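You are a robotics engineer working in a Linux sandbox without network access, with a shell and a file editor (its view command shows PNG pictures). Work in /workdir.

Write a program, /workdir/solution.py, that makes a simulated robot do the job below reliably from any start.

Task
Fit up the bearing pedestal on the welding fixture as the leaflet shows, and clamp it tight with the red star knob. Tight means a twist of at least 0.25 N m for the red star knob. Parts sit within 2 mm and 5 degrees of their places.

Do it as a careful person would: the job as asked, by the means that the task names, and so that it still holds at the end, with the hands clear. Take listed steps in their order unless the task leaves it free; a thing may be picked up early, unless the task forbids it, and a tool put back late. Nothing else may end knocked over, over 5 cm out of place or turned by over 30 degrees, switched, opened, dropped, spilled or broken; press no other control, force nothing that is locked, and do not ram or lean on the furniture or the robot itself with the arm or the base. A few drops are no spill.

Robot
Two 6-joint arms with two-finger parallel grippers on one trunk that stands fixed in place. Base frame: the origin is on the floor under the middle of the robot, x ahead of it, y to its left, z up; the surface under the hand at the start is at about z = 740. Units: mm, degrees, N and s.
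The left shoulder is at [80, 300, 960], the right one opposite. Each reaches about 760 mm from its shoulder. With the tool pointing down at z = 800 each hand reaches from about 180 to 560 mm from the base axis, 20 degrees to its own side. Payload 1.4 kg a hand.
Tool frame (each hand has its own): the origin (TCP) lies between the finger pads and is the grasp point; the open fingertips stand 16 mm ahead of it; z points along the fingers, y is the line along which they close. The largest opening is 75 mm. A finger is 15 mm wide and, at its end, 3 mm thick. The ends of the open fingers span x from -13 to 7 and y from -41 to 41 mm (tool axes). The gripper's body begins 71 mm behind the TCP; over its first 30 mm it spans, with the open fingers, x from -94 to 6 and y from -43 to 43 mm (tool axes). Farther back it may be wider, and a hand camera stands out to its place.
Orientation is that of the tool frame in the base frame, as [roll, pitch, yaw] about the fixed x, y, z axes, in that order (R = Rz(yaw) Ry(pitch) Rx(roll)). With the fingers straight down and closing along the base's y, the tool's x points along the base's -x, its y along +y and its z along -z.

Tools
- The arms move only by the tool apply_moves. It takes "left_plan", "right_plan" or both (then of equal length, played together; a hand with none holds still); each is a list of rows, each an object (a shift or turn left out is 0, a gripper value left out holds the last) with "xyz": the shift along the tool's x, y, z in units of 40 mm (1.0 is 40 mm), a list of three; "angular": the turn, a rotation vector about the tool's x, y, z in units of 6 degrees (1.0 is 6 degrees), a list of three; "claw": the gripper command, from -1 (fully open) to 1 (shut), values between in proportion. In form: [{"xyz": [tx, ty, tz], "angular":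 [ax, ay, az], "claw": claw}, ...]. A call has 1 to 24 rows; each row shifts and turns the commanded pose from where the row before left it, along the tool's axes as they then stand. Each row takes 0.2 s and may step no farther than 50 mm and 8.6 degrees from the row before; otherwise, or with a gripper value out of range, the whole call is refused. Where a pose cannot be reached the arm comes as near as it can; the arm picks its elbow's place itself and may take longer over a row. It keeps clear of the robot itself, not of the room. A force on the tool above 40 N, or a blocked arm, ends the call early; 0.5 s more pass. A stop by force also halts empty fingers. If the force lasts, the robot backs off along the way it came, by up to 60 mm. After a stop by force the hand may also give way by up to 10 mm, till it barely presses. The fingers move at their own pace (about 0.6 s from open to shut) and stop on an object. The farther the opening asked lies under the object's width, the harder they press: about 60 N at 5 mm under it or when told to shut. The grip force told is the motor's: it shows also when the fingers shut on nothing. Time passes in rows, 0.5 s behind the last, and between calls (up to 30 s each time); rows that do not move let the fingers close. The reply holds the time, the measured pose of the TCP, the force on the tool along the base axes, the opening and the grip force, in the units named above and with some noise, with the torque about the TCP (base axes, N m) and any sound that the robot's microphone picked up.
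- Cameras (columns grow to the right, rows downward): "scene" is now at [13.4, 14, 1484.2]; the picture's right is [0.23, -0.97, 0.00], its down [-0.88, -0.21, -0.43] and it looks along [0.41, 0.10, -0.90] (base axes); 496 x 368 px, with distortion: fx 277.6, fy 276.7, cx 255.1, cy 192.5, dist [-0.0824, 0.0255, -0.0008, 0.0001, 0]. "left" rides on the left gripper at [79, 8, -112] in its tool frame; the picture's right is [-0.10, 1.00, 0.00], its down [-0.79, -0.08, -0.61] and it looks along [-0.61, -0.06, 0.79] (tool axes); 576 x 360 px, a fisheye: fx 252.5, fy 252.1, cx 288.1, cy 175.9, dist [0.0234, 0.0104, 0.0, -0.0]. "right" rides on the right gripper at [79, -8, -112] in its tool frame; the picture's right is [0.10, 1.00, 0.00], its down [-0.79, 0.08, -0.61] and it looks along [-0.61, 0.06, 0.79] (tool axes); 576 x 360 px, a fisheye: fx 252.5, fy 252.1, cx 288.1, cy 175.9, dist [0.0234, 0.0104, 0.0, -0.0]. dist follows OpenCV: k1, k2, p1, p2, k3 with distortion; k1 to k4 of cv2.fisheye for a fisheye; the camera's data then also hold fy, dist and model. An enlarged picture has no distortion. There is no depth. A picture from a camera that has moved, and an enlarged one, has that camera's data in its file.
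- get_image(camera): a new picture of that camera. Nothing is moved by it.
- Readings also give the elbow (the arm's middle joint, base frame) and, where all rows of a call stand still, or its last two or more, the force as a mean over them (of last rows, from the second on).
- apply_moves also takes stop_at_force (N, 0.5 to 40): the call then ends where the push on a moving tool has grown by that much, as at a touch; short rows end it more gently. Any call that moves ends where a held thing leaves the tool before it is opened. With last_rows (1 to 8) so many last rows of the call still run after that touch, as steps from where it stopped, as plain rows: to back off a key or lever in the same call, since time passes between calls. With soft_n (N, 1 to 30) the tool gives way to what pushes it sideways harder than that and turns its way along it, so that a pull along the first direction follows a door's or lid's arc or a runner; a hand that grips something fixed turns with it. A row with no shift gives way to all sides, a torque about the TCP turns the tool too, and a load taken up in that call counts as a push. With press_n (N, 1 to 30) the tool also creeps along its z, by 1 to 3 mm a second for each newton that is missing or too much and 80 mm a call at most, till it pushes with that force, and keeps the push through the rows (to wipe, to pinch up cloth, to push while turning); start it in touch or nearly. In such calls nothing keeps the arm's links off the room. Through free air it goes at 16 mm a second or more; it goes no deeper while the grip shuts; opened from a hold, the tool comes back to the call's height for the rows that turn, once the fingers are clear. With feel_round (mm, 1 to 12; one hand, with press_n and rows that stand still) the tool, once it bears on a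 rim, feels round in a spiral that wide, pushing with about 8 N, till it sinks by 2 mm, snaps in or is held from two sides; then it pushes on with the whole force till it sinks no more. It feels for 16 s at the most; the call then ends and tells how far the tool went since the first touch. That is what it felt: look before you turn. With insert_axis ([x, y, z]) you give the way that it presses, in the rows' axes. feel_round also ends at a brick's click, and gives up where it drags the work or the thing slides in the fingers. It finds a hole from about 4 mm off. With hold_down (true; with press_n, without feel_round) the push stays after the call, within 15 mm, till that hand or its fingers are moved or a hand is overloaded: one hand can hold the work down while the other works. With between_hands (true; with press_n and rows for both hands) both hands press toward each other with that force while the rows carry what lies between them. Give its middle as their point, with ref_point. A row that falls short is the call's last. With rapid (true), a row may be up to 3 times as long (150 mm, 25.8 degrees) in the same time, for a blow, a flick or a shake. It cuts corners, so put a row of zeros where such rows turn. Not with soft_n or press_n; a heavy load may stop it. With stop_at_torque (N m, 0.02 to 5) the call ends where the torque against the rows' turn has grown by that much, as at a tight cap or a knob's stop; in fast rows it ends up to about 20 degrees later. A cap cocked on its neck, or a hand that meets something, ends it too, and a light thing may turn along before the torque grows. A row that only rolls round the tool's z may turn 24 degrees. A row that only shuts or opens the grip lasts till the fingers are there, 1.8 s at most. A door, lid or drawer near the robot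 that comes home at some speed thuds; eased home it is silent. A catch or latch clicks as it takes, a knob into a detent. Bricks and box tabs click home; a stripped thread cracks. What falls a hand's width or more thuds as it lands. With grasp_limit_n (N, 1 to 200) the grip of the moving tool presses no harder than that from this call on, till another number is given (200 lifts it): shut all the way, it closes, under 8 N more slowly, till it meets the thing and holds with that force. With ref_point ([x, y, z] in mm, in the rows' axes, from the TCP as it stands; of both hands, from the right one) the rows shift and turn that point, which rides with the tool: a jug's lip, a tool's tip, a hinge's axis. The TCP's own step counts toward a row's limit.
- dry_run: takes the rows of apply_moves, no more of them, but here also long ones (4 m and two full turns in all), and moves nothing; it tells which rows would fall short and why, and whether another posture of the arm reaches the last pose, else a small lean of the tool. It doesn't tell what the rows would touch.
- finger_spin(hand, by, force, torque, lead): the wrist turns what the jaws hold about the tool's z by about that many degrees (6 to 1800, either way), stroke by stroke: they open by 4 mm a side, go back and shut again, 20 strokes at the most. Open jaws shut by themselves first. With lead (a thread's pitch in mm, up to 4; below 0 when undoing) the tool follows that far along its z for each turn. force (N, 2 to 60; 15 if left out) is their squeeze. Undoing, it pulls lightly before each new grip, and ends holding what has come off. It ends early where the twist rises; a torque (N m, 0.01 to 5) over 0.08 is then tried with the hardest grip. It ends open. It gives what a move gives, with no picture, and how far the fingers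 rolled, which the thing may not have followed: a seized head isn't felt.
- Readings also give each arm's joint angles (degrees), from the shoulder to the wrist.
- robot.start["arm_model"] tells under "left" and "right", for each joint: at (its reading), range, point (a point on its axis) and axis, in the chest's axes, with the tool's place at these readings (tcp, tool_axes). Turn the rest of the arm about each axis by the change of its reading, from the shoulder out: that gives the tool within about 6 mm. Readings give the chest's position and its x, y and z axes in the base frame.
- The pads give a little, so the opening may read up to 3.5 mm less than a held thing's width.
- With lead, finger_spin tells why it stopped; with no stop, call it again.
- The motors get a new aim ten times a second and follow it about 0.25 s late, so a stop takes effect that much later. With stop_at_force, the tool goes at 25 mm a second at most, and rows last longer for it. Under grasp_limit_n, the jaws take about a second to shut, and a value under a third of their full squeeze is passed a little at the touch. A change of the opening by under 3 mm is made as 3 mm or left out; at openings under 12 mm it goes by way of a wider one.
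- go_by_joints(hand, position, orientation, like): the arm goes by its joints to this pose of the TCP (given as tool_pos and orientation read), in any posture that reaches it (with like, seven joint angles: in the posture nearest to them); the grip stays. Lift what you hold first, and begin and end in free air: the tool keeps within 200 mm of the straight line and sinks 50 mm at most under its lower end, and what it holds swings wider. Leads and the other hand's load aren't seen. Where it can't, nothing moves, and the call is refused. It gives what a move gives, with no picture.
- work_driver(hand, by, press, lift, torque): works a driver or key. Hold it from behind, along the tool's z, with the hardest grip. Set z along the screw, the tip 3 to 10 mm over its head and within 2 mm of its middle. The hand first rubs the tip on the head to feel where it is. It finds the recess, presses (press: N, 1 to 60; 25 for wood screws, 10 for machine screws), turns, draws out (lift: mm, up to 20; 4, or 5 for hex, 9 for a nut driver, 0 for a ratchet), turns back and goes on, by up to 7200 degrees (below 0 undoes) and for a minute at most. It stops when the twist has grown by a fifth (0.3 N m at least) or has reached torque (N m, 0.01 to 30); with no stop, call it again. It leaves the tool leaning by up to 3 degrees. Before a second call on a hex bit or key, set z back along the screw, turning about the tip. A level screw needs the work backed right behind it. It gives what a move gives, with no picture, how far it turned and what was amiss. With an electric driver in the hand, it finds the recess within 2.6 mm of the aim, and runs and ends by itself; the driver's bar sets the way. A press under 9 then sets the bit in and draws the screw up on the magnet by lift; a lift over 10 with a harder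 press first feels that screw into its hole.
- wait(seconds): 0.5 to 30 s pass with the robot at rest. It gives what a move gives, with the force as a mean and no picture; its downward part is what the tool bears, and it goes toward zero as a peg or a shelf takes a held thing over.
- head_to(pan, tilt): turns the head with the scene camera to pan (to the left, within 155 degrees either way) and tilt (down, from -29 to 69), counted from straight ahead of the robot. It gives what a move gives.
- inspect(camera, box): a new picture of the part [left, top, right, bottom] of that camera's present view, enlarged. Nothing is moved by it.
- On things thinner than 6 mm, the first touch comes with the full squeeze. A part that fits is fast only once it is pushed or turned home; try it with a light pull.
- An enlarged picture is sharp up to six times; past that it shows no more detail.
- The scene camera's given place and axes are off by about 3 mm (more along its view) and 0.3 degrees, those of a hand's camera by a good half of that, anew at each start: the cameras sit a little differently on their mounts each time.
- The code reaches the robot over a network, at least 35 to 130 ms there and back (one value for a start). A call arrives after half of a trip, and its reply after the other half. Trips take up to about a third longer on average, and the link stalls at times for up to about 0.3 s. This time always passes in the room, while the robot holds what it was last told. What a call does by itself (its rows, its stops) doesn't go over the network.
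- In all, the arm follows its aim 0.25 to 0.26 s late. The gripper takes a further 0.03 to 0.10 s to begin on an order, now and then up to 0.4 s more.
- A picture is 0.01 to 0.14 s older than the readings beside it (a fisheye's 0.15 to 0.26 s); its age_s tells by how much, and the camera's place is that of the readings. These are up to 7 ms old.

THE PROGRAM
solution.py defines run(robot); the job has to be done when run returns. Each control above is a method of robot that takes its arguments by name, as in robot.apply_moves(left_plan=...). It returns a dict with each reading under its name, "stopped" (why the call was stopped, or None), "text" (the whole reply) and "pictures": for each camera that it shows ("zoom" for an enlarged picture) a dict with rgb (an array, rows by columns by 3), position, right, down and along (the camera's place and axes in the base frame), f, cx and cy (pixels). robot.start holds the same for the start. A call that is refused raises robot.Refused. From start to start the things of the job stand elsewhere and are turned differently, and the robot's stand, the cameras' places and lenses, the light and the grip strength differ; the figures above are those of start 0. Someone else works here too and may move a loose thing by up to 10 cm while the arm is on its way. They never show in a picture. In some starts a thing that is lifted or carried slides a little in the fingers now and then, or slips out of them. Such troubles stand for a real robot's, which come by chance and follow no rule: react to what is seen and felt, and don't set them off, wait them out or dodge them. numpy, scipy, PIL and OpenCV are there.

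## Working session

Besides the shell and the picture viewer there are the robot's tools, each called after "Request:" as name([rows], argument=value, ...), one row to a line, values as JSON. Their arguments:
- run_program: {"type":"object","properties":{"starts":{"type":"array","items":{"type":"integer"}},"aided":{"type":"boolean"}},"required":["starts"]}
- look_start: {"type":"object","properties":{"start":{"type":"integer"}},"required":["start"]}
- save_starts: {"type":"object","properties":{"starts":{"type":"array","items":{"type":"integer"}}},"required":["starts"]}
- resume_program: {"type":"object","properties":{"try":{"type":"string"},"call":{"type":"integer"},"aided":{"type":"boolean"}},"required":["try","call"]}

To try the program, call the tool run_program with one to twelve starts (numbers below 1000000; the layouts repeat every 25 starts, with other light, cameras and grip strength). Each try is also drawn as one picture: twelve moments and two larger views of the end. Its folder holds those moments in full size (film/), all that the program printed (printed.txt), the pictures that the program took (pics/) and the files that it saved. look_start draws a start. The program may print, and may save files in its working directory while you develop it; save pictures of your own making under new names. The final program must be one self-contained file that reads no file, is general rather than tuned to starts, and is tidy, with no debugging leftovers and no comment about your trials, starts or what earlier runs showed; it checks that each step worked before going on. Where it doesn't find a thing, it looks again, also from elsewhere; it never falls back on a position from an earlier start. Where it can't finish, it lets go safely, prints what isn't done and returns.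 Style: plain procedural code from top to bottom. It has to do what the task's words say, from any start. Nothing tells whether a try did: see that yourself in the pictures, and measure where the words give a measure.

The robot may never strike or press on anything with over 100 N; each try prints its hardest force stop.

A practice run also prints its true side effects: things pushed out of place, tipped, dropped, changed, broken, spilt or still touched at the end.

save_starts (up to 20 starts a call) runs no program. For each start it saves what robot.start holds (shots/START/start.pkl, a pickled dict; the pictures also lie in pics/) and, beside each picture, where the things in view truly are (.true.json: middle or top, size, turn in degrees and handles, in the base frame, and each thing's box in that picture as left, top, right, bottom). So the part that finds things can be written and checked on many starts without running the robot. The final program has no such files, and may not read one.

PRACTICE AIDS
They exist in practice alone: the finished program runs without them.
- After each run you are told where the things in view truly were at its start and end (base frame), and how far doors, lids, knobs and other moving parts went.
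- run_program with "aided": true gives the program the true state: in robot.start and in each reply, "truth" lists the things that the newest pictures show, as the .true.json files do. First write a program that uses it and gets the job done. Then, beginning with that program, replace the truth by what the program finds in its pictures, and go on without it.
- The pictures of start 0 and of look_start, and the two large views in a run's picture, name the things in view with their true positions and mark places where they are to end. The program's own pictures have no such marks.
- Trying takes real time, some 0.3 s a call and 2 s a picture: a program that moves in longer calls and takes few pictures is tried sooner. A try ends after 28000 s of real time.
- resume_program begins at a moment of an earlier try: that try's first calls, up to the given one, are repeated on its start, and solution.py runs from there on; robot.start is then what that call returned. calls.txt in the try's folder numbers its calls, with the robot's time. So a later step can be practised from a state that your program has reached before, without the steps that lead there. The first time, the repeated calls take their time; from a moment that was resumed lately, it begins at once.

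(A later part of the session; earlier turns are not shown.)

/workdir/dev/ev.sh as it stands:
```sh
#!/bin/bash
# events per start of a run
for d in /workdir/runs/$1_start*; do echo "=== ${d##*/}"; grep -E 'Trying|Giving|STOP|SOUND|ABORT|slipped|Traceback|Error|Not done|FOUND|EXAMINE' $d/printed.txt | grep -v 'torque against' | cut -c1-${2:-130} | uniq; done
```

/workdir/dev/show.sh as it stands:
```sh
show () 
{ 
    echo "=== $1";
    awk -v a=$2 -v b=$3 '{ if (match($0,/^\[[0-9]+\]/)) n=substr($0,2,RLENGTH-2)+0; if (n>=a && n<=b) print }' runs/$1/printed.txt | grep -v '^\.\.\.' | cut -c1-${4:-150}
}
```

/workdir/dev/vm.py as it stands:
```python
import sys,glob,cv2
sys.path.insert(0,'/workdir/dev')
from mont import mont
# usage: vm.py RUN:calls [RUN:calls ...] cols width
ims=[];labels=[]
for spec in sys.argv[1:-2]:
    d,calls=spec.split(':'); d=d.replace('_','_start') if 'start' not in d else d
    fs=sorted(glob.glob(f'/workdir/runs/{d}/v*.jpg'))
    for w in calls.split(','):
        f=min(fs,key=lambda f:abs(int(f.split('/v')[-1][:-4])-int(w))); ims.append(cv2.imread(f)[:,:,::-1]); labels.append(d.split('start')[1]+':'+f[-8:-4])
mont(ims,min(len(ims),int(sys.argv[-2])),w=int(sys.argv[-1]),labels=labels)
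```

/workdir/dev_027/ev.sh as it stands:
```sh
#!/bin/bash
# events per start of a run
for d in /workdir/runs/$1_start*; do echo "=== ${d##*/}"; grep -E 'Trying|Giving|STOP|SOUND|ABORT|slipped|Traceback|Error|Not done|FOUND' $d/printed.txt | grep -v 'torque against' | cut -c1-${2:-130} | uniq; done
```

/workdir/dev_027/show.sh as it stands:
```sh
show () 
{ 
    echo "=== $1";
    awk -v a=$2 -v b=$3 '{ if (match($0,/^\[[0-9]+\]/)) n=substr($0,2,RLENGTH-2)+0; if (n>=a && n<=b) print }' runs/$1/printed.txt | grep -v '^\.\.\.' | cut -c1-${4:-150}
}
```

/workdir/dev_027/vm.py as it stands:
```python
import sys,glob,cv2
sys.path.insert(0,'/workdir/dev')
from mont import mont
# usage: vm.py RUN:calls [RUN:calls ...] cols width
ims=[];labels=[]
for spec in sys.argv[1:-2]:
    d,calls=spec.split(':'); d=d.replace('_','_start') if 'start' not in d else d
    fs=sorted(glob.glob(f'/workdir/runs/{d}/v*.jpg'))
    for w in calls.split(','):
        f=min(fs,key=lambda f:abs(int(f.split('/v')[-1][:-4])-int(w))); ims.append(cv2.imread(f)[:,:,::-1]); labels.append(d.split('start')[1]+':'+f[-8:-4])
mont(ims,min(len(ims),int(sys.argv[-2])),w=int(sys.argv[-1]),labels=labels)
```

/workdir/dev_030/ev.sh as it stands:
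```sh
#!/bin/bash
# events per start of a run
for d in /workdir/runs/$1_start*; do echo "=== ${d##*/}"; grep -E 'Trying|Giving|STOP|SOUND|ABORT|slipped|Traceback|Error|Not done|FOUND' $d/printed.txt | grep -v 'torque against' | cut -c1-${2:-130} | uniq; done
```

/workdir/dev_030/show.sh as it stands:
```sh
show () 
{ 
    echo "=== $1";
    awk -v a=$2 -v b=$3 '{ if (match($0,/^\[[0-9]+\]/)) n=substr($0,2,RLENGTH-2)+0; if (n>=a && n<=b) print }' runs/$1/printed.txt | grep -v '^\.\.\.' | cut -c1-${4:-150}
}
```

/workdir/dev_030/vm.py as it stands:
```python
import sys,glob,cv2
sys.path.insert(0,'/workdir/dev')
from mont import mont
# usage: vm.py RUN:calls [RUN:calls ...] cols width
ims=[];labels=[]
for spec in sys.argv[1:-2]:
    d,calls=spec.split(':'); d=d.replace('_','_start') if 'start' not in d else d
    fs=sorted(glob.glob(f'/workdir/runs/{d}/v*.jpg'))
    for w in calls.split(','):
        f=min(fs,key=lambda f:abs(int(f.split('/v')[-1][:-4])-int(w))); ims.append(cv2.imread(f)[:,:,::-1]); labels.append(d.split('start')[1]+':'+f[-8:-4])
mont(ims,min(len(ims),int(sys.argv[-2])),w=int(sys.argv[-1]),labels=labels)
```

```bash
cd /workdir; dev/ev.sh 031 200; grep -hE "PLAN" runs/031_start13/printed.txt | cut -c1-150
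```

```text
=== 031_start13
Trying again: the fingers missed the second pin.
Trying again: the second pin is not where it was.
[131] EXAMINE second pin [560.15 -23.37 761.98] [(84, np.float64(0.76), 75, [580.0, 68.0, 753.0]), (15, np.float64(0.37), 104, [580.0, 67.0, 752.0]), (0, np.float64(0.3), 9, [575.0, 51.0, 764.0]), (0,
Trying again: the first side plate is not where it was.
[346] EXAMINE first side plate [487.93  38.18 816.28] [(300, np.float64(0.8), 90, [582.0, 12.0, 743.0]), (85, np.float64(0.51), 87, [544.0, -11.0, 790.0]), (81, np.float64(0.47), 90, [543.0, -5.0, 794
Trying again: the first side plate cannot be reached.
[359] EXAMINE first side plate [581.91  11.35 742.87] [(359, np.float64(0.87), 90, [581.0, 12.0, 744.0]), (56, np.float64(0.4), 101, [574.0, 7.0, 764.0]), (51, np.float64(0.47), 94, [545.0, -19.0, 788
Trying again: the first side plate cannot be reached.
[370] EXAMINE first side plate [580.71  12.07 743.66] [(316, np.float64(0.81), 90, [580.0, 13.0, 744.0]), (77, np.float64(0.48), 89, [570.0, 1.0, 766.0]), (55, np.float64(0.48), 94, [544.0, -17.0, 786
Trying again: the first side plate cannot be reached.
ABORT too many
=== 031_start14
Trying again: the first pin is not where it was.
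[54] EXAMINE first pin [ 273.94 -104.31  762.  ] [(49, np.float64(0.8), 75, [240.0, -195.0, 755.0]), (3, np.float64(0.32), 71, [245.0, -203.0, 754.0]), (-4, np.float64(0.25), 97, [240.0, -201.0, 752.0
[815] STOP stopped in row 11 (left hand): the torque grew by the amount asked; the commanded pose is now the measured one
=== 031_start15
[725] STOP stopped in row 14 (right hand): the torque grew by the amount asked; the commanded pose is now the measured one
=== 031_start21
[55] STOP stopped in row 7 (right hand): the held thing left the tool; the commanded pose is now the measured one
[55] SOUND ['heard: thud']
Trying again: the right hand met something.
The first pin has slipped out of the fingers.
[63] EXAMINE first pin [ 299.41 -383.85  907.07] [(91, np.float64(0.77), 77, [317.0, -426.0, 755.0]), (56, np.float64(0.57), 106, [316.0, -427.0, 751.0]), (4, np.float64(0.32), 80, [316.0, -423.0, 752
Trying again: the second pin is not where it was.
[179] EXAMINE second pin [ 361.21 -193.46  762.  ] [(93, np.float64(0.75), 76, [367.0, -193.0, 752.0]), (11, np.float64(0.35), 92, [366.0, -194.0, 750.0]), (-7, np.float64(0.27), 70, [373.0, -202.0, 7
[904] STOP stopped in row 4 (right hand): the torque grew by the amount asked; the commanded pose is now the measured one
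[33] PLAN first pin left (-40, 40) (-60, 40) 2.8 24 40 True [619.53  -1.47 740.  ] 0 0
[83] PLAN second pin right (0, 40) (30, 40) 4.0 12 28 True [558.52 -23.31 740.  ] 0 0
[108] PLAN second pin right (0, 35) (50, 35) 3.2 24 40 True [560.2  -23.36 739.98] 0 0
[133] PLAN second pin left (-78, 35) (60, -40) 6.8 24 38 False [584.17  47.54 746.26] 75 0
[176] PLAN second pin left (-89, 15) (-80, 15) 1.1 24 40 True [266.4   85.09 741.29] 0 0
[224] PLAN foot plate left (-84, -20) (90, -20) 4.0 58 72 True [354.45 322.47 760.  ] 0 0
[283] PLAN first side plate right (-7, 35) (0, 35) 1.7 47 50.0 True [ 542.08 -256.48  745.  ] 0 0
```

```bash
cd /workdir && source dev/show.sh; show 031_start13 300 345 140; python3 dev/vm.py 031_13:310,315,322,328,332,337,341,346 4 380
```

```text
=== 031_start13
[300] gripped first side plate 46.4 [-1.56 -0.22  0.76  0.16  0.24 -0.06]
[303]   see right first side plate 0.83 [-0.32  1.39 -0.58  0.51 -0.17 -0.32] 
[308]   see right fixture 0.73 [-0.14  0.09  0.27  0.04  0.01  0.05] 
[308]   see right foot plate 0.78 [-0.38 -0.16  1.17 -0.27  0.72  0.04] 
[308]   see right first side plate 0.83 [-0.02  0.05 -0.07 -0.04 -0.02 -0.08] 
[308]   over first side plate 5.5 [  0.66   4.72 -14.52   0.66  -0.53   0.35]
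[312]     down 16.6 stuck 0 miss [-0.13 -0.27  0.2 ] lead [ 0.87 -0.89  0.42] F [ 3.26  3.89 -2.28]
[313]     down 12.8 stuck 0 miss [-0.93  0.32  0.3 ] lead [ 0.77 -1.11 -2.52] F [ 3.83  4.47 -0.81]
[314]     down 12.1 done miss [-2.4  -0.97  0.3 ] lead [ 0.02 -0.85 -4.32] F [-7.78 -7.09 -2.11]
[316]   see right fixture 0.72 [-0.16  0.11  0.1   0.07 -0.01 -0.  ] 
[316]   see right foot plate 0.74 [-0.09  0.01  0.27  0.01  0.11  0.01] 
[316]   see right first side plate 0.85 [ 0.02  0.03 -0.02 -0.   -0.03 -0.04] 
[316]   over first side plate 5.5 [-2.24 -0.52 -6.31 -0.29  0.52  0.3 ]
[320]     down 6.4 stuck 0 miss [1.39 1.24 0.06] lead [-0.3  -0.14 -0.38] F [0.73 1.24 4.2 ]
[321]     down 1.0 done miss [0.7  0.71 0.01] lead [ 0.81  0.85 -3.21] F [-1.05 -0.55  4.35]
[323]   see right fixture 0.89 [-0.13  0.08  0.06  0.07  0.   -0.02] 
[323]   see right foot plate 0.73 [-0.25  0.29 -0.01  0.04  0.18  0.08] 
[323]   see right first side plate 0.86 [-0.01 -0.27 -0.   -0.41  0.01 -0.02] 
[323]   over first side plate 5.5 [ 0.6   0.58  4.72  0.04 -0.56  0.02]
[327]   see right first side plate 0.26 [ 2.2   5.59  7.19 -7.43  0.4   0.71] UP
[332]   see right first side plate 0.27 [-5.58 -1.64  2.39  7.05 -0.9   0.91] UP
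[335]   see right first side plate 0.29 [-4.51  2.62  2.12 29.52 -3.63 -1.33] UP
Trying again: the first side plate is not where it was.
[338] CHECKPOINT first side plate t 603 real 583
```

View /tmp/a.png

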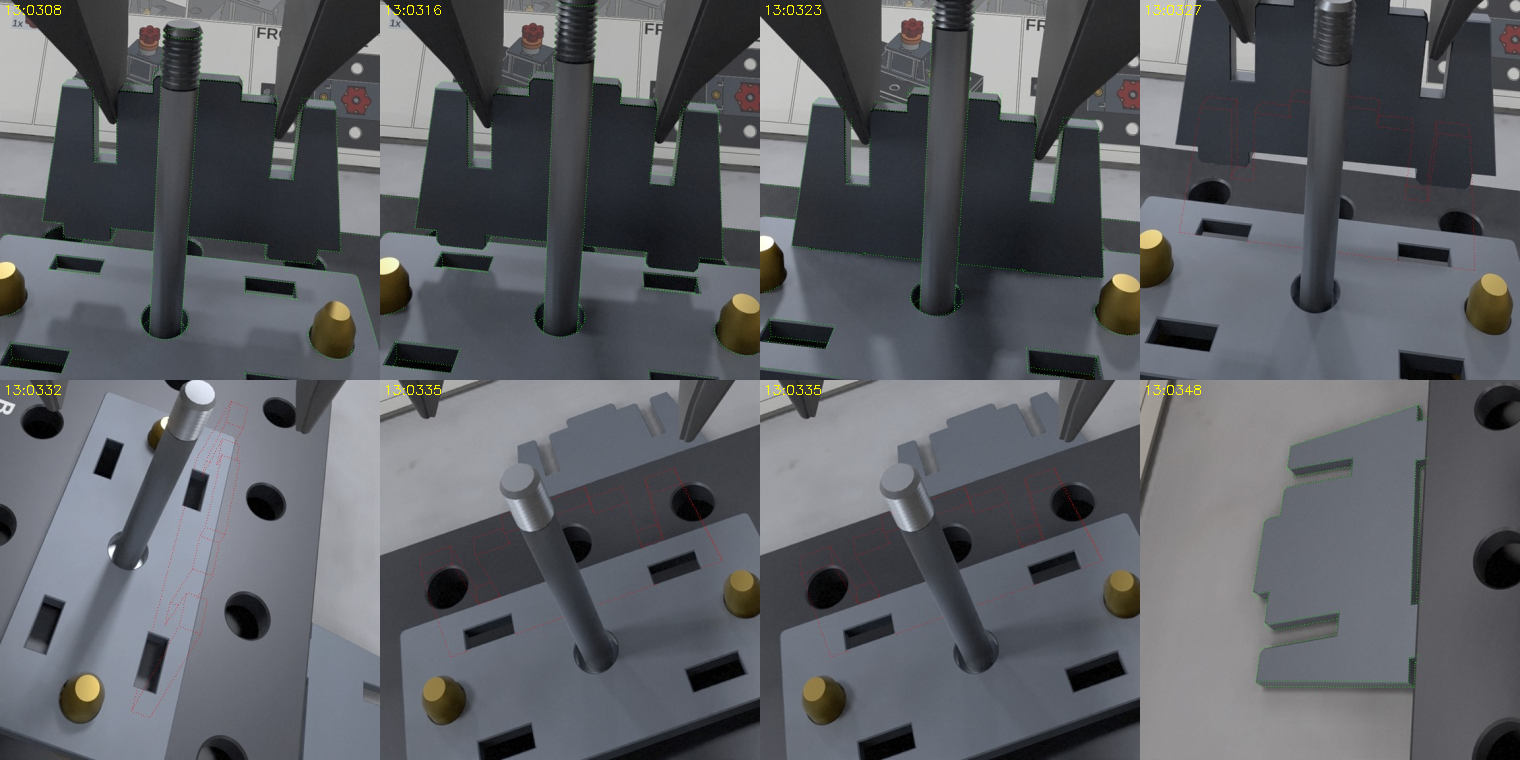

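```bash
cd /workdir && python3 - <<'P'
import pickle,glob,numpy as np
T=pickle.load(open('runs/031_start13/trace.pkl','rb'))
for t in T:
    if 320<=t[0]<=331: print(t[0],t[1],len(t[2].get('right_plan',[])),t[2].get('right_plan',[{}])[0].get('claw'),t[3]['right_opening'],t[3]['right_gripper_force'],t[3]['right_tool_pos'],t[3]['right_ft_force'])
O=[]
for f in glob.glob('runs/0[23][1457]_*/trace.pkl'):
    T=pickle.load(open(f,'rb')) or []
    for a,t in zip(T,T[1:]):
        for h in ('left','right'):
            c=t[2].get(h+'_plan',[{}])[0].get('claw')
            if c is not None and abs(37.5*(1-c)-50)<.01 and 45<a[3][h+'_opening']<48: O.append((t[3][h+'_opening'],t[3][h+'_gripper_force']))
print(sorted(O))
P
```

```text
320 apply_moves 5 None 46.4 59.7 [487.3, 29.6, 843.5] [0.5, 1.1, 4.7]
321 apply_moves 5 None 46.4 59.8 [487.4, 30.2, 837.9] [-0.8, -1.5, 4.8]
324 apply_moves 3 -0.33333333333333326 50.5 0.1 [489.1, 31.3, 836.3] [-1.2, -1.5, 1.0]
325 apply_moves 14 None 50.5 0.1 [488.5, 29.8, 873.8] [1.3, 0.8, -4.0]
328 apply_moves 8 None 50.5 0.1 [489.7, 30.2, 922.6] [-1.6, -2.2, -4.3]
329 apply_moves 20 None 50.5 0.1 [471.4, 12.6, 930.5] [-8.6, -6.9, -2.4]
330 apply_moves 5 None 50.5 0.0 [467.3, 8.4, 914.9] [3.0, 2.2, 2.1]
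[(48.6, 0.9), (49.6, 0.0), (49.6, 0.1), (49.6, 0.1), (49.7, 0.0), (49.7, 0.0), (49.7, 0.0), (49.7, 0.0), (49.7, 0.0), (49.7, 0.1), (49.8, 0.0), (49.8, 0.1), (49.8, 0.1), (49.8, 0.1), (49.8, 0.1), (50.4, 0.0), (50.4, 0.1), (50.5, 0.0), (50.5, 0.1), (50.6, 0.0)]
```

```bash
cd /workdir && source dev/show.sh; show 031_start13 84 128 140; python3 dev/vm.py 031_13:89,94,100,113,117,122 6 255
```

```text
=== 031_start13
[92]   see right second pin 0.87 [ 0.98  0.04  0.06  0.04 -0.19  0.01] 
[95]   see right second pin 0.83 [ 0.83 -0.15 -0.02 -0.02 -0.18 -0.01] UP
[96]     down 26.3 stuck 0 miss [-0.39  0.29  0.38] lead [-0.85  1.45 -0.54] F [-0.48 -0.82  2.43]
[97]     down 21.9 stuck 0 miss [-0.65 -0.12  0.28] lead [-1.17  1.68 -1.5 ] F [ 0.05 -0.19  2.59]
[98]     down 18.0 done miss [0.23 0.42 0.28] lead [-1.69  1.59 -2.73] F [-2.78 -1.78  2.13]
[102]     down 17.4 stuck 0 miss [ 0.63 -0.13 -0.33] lead [ 0.28 -0.65  0.31] F [-4.82 -2.9   1.93]
[103]     down 8.9 stuck 0 miss [ 1.89  0.96 -0.24] lead [ 0.78 -0.75 -3.67] F [-2.64 -1.07  1.94]
[104]     down -0.7 done miss [ 1.34  0.78 -0.12] lead [ 2.29  0.01 -1.61] F [-7.51 -4.05  1.74]
[105] gripped second pin 0.0 [ 0.02 -0.01  0.82  0.15 -0.15 -0.11]
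Trying again: the fingers missed the second pin.
[108] CHECKPOINT second pin t 216 real 221
[108] PLAN second pin right (0, 35) (50, 35) 3.2 24 40 True [560.2  -23.36 739.98] 0 0
[114]   see right second pin 0.12 [-22.46   0.15  -0.04   0.01  -0.    -0.01] UP
[118]   see right second pin 0.06 [ 0.05 -0.01  0.01 -0.   -0.    0.  ] 
[122]   see right second pin 0.06 [-2.92  1.44  0.   -0.    0.    0.  ] UP
Trying again: the second pin is not where it was.
[125] CHECKPOINT second pin t 246 real 249
```

View /tmp/a.png

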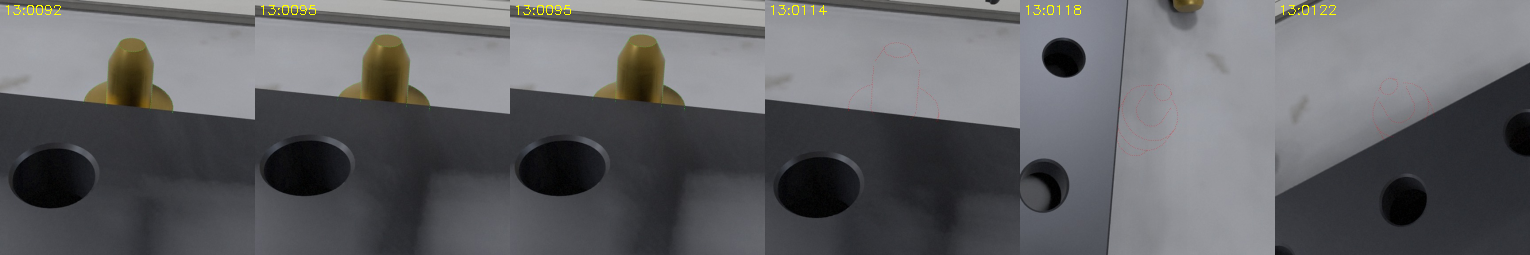

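```bash
cd /workdir; ls; wc -l dev/*.py; cat build.sh
```

```text
build.sh
dev
dev_024
dev_025
dev_027
dev_030
pics
runs
shots
solution.py
start0
    39 dev/base.py
     6 dev/cases.py
    63 dev/dbg.py
   287 dev/edge.py
   113 dev/find.py
   107 dev/geo.py
     1 dev/head.py
    16 dev/ins.py
   202 dev/job.py
   100 dev/kin.py
   100 dev/knob.py
    17 dev/layouts.py
    11 dev/lib.py
    42 dev/meas.py
   100 dev/models.py
    17 dev/mont.py
   213 dev/move.py
    14 dev/names.py
    18 dev/off.py
   263 dev/plan.py
    14 dev/pp.py
   126 dev/seek.py
   118 dev/top.py
   172 dev/track.py
    11 dev/vm.py
  2170 total
#!/bin/bash
# no argument: the clean file. With "dev" or a file: debug wrappers (and that file) appended.
cd /workdir/dev
python3 - "$1" <<'P'
import re,sys,os,ast
s=''.join(open(f'/workdir/dev/{f}.py').read().rstrip()+'\n\n\n' for f in 'head geo edge models kin track find plan move seek job knob top'.split()).strip()+'\n'
a=sys.argv[1]
if a:
    s+=open('dbg.py').read()+(open(a).read() if os.path.exists(a) else '')
else:
    s=re.sub(r'(?m)^\s*?say\(.*\n','',s)
ast.parse(s)
open('/workdir/solution.py','w').write(s)
P
```

```bash
cd /workdir/dev; cat head.py geo.py models.py
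```

```text
"""Fits up the bearing pedestal on the welding fixture and clamps it with the star knob."""
import functools
import itertools

import cv2
import numpy as np
from scipy.spatial.transform import Rotation


class Setback(Exception):
    """A step did not work out, and can be tried again."""


class Impasse(Exception):
    """The job cannot go on."""


# ---------------------------------------------------------------- poses


def turn(vector):
    """Rotation matrix of a rotation vector in degrees."""
    return cv2.Rodrigues(np.radians(np.array(vector, float)))[0]


def turn_vector(R):
    return Rotation.from_matrix(R).as_rotvec(degrees=True)


def pose(p=(0, 0, 0), R=np.eye(3)):
    T = np.eye(4)
    T[:3, :3] = R
    T[:3, 3] = p
    return T


def flat_pose(x, y, z, yaw=0.0):
    return pose((x, y, z), turn((0, 0, yaw)))


def inv(T):
    return pose(-T[:3, :3].T @ T[:3, 3], T[:3, :3].T)


def carry(T, points):
    return np.asarray(points, float) @ T[:3, :3].T + T[:3, 3]


def nudged(T, step):
    """T shifted (mm) and turned (degrees) along and about its own axes."""
    return T @ pose(step[:3], turn(step[3:]))


def shifted(T, step):
    """T shifted and turned about its origin along the outer axes."""
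    return pose(T[:3, 3] + step[:3], turn(step[3:]) @ T[:3, :3])


def raised(T, height):
    return pose((0, 0, height)) @ T


def gap(A, B):
    """Shift and turn from A to B in the outer frame."""
    return np.r_[B[:3, 3] - A[:3, 3], turn_vector(B[:3, :3] @ A[:3, :3].T)]


def yaw_of(T):
    return np.degrees(np.arctan2(T[1, 0], T[0, 0]))


def lean_of(T):
    return np.degrees(np.arccos(np.clip(T[2, 2], -1, 1)))


def unit(v):
    return v / (np.linalg.norm(v, axis=-1, keepdims=True) + 1e-12)


norm = np.linalg.norm

# ---------------------------------------------------------------- cameras


def camera_pose(pic):
    u, _, vt = np.linalg.svd(np.column_stack([pic["right"], pic["down"], pic["along"]]))
    return pose(pic["position"], u @ vt)


def project(pic, P):
    """Pixels of points given in the camera's frame."""
    model = pic.get("model")
    if model == "fisheye":
        k = pic["dist"]
        r = np.hypot(P[..., 0], P[..., 1]) + 1e-9
        a = np.arctan2(r, P[..., 2])
        scale = a * (1 + k[0] * a**2 + k[1] * a**4 + k[2] * a**6 + k[3] * a**8) / r
        x, y = P[..., 0] * scale, P[..., 1] * scale
    else:
        z = np.maximum(P[..., 2], 1e-3)
        x, y = P[..., 0] / z, P[..., 1] / z
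        if model == "radial":
            k1, k2, p1, p2, k3 = pic["dist"]
            s = np.minimum(x * x + y * y, 4.0)
            g = 1 + k1 * s + k2 * s**2 + k3 * s**3
            x, y = (x * g + 2 * p1 * x * y + p2 * (s + 2 * x * x),
                    y * g + 2 * p2 * x * y + p1 * (s + 2 * y * y))
    return np.stack([pic["f"] * x + pic["cx"], pic.get("fy", pic["f"]) * y + pic["cy"]], -1)
# ---------------------------------------------------------------- the things
# Each has its origin in the middle of its underside, x along its length and z up.
# The fixture's origin lies in its top face, with y pointing away from the robot.

TABLE = 740.0
FIXTURE_HEIGHT = 35.5
STUD_TOP = 106.8
UPRIGHT = pose(R=turn((90, 0, 0)))


def star(lobe_at, lobe, core, n=120):
    a = np.arange(n) * 2 * np.pi / n
    b = (a + np.pi / 6) % (np.pi / 3) - np.pi / 6
    chord = lobe**2 - (lobe_at * np.sin(b)) ** 2
    r = np.maximum(np.where(chord > 0, lobe_at * np.cos(b) + np.sqrt(np.abs(chord)), 0), core)
    return np.column_stack([r * np.cos(a), r * np.sin(a)])


GRID = [circle(8.3, x, y) for x in (-100, -50, 0, 50, 100) for y in (-50, 0, 50) if x or y]
FIXTURE = [prism(oblong(250, 149.6), -FIXTURE_HEIGHT, 0, GRID, bores=False, rims=(0, 1)),
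           prism(circle(22.1), 0, 10), prism(circle(4.85, n=36), 10, STUD_TOP, rims=(0, 1))]
PIN = [prism(circle(7.8), 0, 16.6, rims=(1, 0)), prism(circle(12), 16.6, 26.3),
       prism(circle(6), 26.3, 39, rims=(1, 0)), prism(circle(6), 39, 44, tapered=circle(3.5), rims=(0, 1))]
FOOT = [prism(oblong(128, 58), 0, 6, [circle(7.2), circle(6.5, 50), circle(6.5, -50)]
              + [oblong(17.2, 7.2, x, y) for x in (-33, 33) for y in (-18, 18)])]
SIDE_PLATE = [prism(mirrored([(25, 5.5), (25, 0), (41, 0), (41, 5.5), (48, 5.5), (40, 53.5), (30.55, 53.5),
                              (30.55, 29.3), (23.45, 29.3), (23.45, 53.5), (13, 53.5), (13, 59)]),
                    -3, 3, frame=UPRIGHT)]
WEB = [prism(mirrored([(14.5, 0), (14.5, 24.7), (21.5, 24.7), (21.5, 0), (29, 0), (29, 48)]), -3, 3, frame=UPRIGHT)]
TOP = [prism(oblong(80, 58), 0, 6, [circle(10.3), oblong(27.1, 7, 0, 18), oblong(27.1, 7, 0, -18)])]
BOSS = [prism(circle(9.2), 0, 0.8, [circle(6.2)], circle(10), rims=(1, 0)),
        prism(circle(10), 0.8, 5.5, [circle(5.55)], rims=(1, 0)),
        prism(circle(16.4), 5.5, 6.1, tapered=circle(17), rims=(1, 0)),
        prism(circle(17), 6.1, 20.9, [circle(5.55)], bores=False),
        prism(circle(17), 20.9, 21.5, [circle(6.2)], circle(16.4), rims=(0, 1), bores=False)]
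PAD = [prism(circle(20), 0, 9.3), prism(circle(20), 9.3, 9.9, [circle(6.2)], circle(19.4), rims=(0, 1), bores=False)]
LOBES, LOBE_FACES = star(16.1, 7.2, 16.3), star(16.1, 5.7, 14.8)
KNOB = [prism(circle(10.4), 0, 0.6, [circle(6.2)], circle(11), rims=(1, 0)), prism(circle(11), 0.6, 11.8, rims=(1, 0)),
        prism(LOBE_FACES, 11.8, 13.3, tapered=LOBES, rims=(1, 0)), prism(LOBES, 13.3, 24.5),
        prism(LOBES, 24.5, 26, [circle(6.95)], LOBE_FACES, rims=(0, 1), bores=False)]
RACK = [prism(oblong(120, 180), 0, 18.8, [oblong(98.8, 7.5, 0, 23), oblong(98.8, 7.5, 0, 69),
                                          oblong(61, 7.5, 0, -23), oblong(61, 7.5, 0, -69)], bores=False, rims=(0, 1))]
REST = [prism(oblong(100, 170), 0, 8, rims=(0, 1))] + [prism(oblong(10, 158, x), 8, 20, rims=(0, 1)) for x in (-31, 31)]
PIN_HOLDER = [prism(oblong(110, 50), 0, 22, [circle(8.7, -28.5), circle(8.7, 28.5)], bores=False)]
TIP_HOLDER = [prism(oblong(60, 60), 0, 15), prism(circle(5.5), 15, 49, tapered=circle(4))]
TRAY = [prism(oblong(100, 80), 0, 28)]

# What stands fixed on the bench with the fixture: its lugs, the welding gun and the leaning leaflets.
FITTINGS = ([prism(oblong(296, 26), -35, -22), prism(oblong(330, 80, -735, -90), -35, 120)]
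            + [prism(oblong(1040, 300, -305, 338 + 12 * k), -35, 28 * k - 7) for k in range(10)])
# The plate that carries the arms, in the base frame, and the same with the berth that the hands give it.
STAND = [prism(oblong(400, 860, -38), 845, 868)]
STAND_BERTH = [prism(oblong(456, 900, -38), 845, 875)]

# Colours as log red/green, log green/blue and log brightness against the table, with their spread.
BLACK = (-0.02, -0.07, -0.95), (0.10, 0.10, 0.30)
STEEL = (-0.06, -0.09, -0.45), (0.05, 0.06, 0.40)
GREY = (-0.02, -0.04, -0.80), (0.06, 0.07, 0.55)
WOOD = (0.15, 0.22, -0.10), (0.07, 0.09, 0.40)
BRASS = (0.23, 0.85, -0.45), (0.13, 0.35, 1.00)
COPPER = (0.45, 0.38, -0.50), (0.15, 0.17, 0.80)
RED = (0.75, 0.03, -0.70), (0.22, 0.13, 0.60)
YELLOW = (0.17, 1.05, 0.10), (0.12, 0.35, 0.60)

# Name: model, colour, and the turn about z after which it looks the same (0 if it is round).
THINGS = {
    "fixture": (FIXTURE, BLACK, 180), "rack": (RACK, WOOD, 360), "rest": (REST, STEEL, 360),
    "pin holder": (PIN_HOLDER, WOOD, 180), "tip holder": (TIP_HOLDER, WOOD, 90), "tray": (TRAY, YELLOW, 180),
    "first pin": (PIN, BRASS, 0), "second pin": (PIN, BRASS, 0), "foot plate": (FOOT, STEEL, 180),
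    "first side plate": (SIDE_PLATE, STEEL, 180), "second side plate": (SIDE_PLATE, STEEL, 180),
    "first web": (WEB, STEEL, 180), "second web": (WEB, STEEL, 180), "top plate": (TOP, STEEL, 180),
    "boss": (BOSS, GREY, 0), "pad": (PAD, COPPER, 0), "knob": (KNOB, RED, 60),
}
MODEL, COLOUR, PERIOD = ({name: row[k] for name, row in THINGS.items()} for k in range(3))

# The ways in which each part can lie on a level top, upright first, and those in which a plate can lean on something.
FLAT, ROLLED, TURNED_OVER = np.eye(4), pose(R=turn((90, 0, 0))), pose(R=turn((180, 0, 0)))
PIN_ATTITUDES = [pose(R=turn((angle, 0, 0))) for angle in (0, 75, 90)]
ATTITUDES = {
    "first pin": PIN_ATTITUDES, "second pin": PIN_ATTITUDES, "foot plate": [FLAT], "top plate": [FLAT],
    "first side plate": [FLAT, ROLLED], "second side plate": [FLAT, ROLLED], "first web": [FLAT, ROLLED],
    "second web": [FLAT, ROLLED], "boss": [FLAT, ROLLED, TURNED_OVER], "pad": [FLAT, ROLLED],
    "knob": [FLAT, pose(R=turn((51, 0, 0))), pose(R=turn((45, 0, 0)) @ turn((0, 0, 30))), ROLLED, TURNED_OVER],
}
LEANS = [pose(R=turn(angle * np.r_[axis, 0])) for axis in circle(1, n=8) for angle in (12, 25, 40, 55, 72)]

# Where the plates wait, in their holders' frames.
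HOMES = {
    "rack": {"first side plate": pose((0, 69, 5)), "second side plate": pose((0, 23, 5)),
             "first web": pose((0, -23, 5)), "second web": pose((0, -69, 5))},
    "rest": {"foot plate": pose((0, -48, 20)), "top plate": pose((0, 48, 20))},
}

# The leaflet's steps in their order, with each part's seat in the fixture's frame.
SEATS = {
    "first pin": pose((-50, 0, -16.6)), "second pin": pose((50, 0, -16.6)), "foot plate": pose((0, 0, 10)),
    "first side plate": pose((0, 18, 10.5)), "second side plate": pose((0, -18, 10.5)),
    "first web": flat_pose(-27, 0, 16, 90), "second web": flat_pose(27, 0, 16, 90),
    "top plate": pose((0, 0, 64)), "boss": pose((0, 0, 64.7)), "pad": pose((0, 0, 86.5)), "knob": pose((0, 0, 96.4)),
}
```

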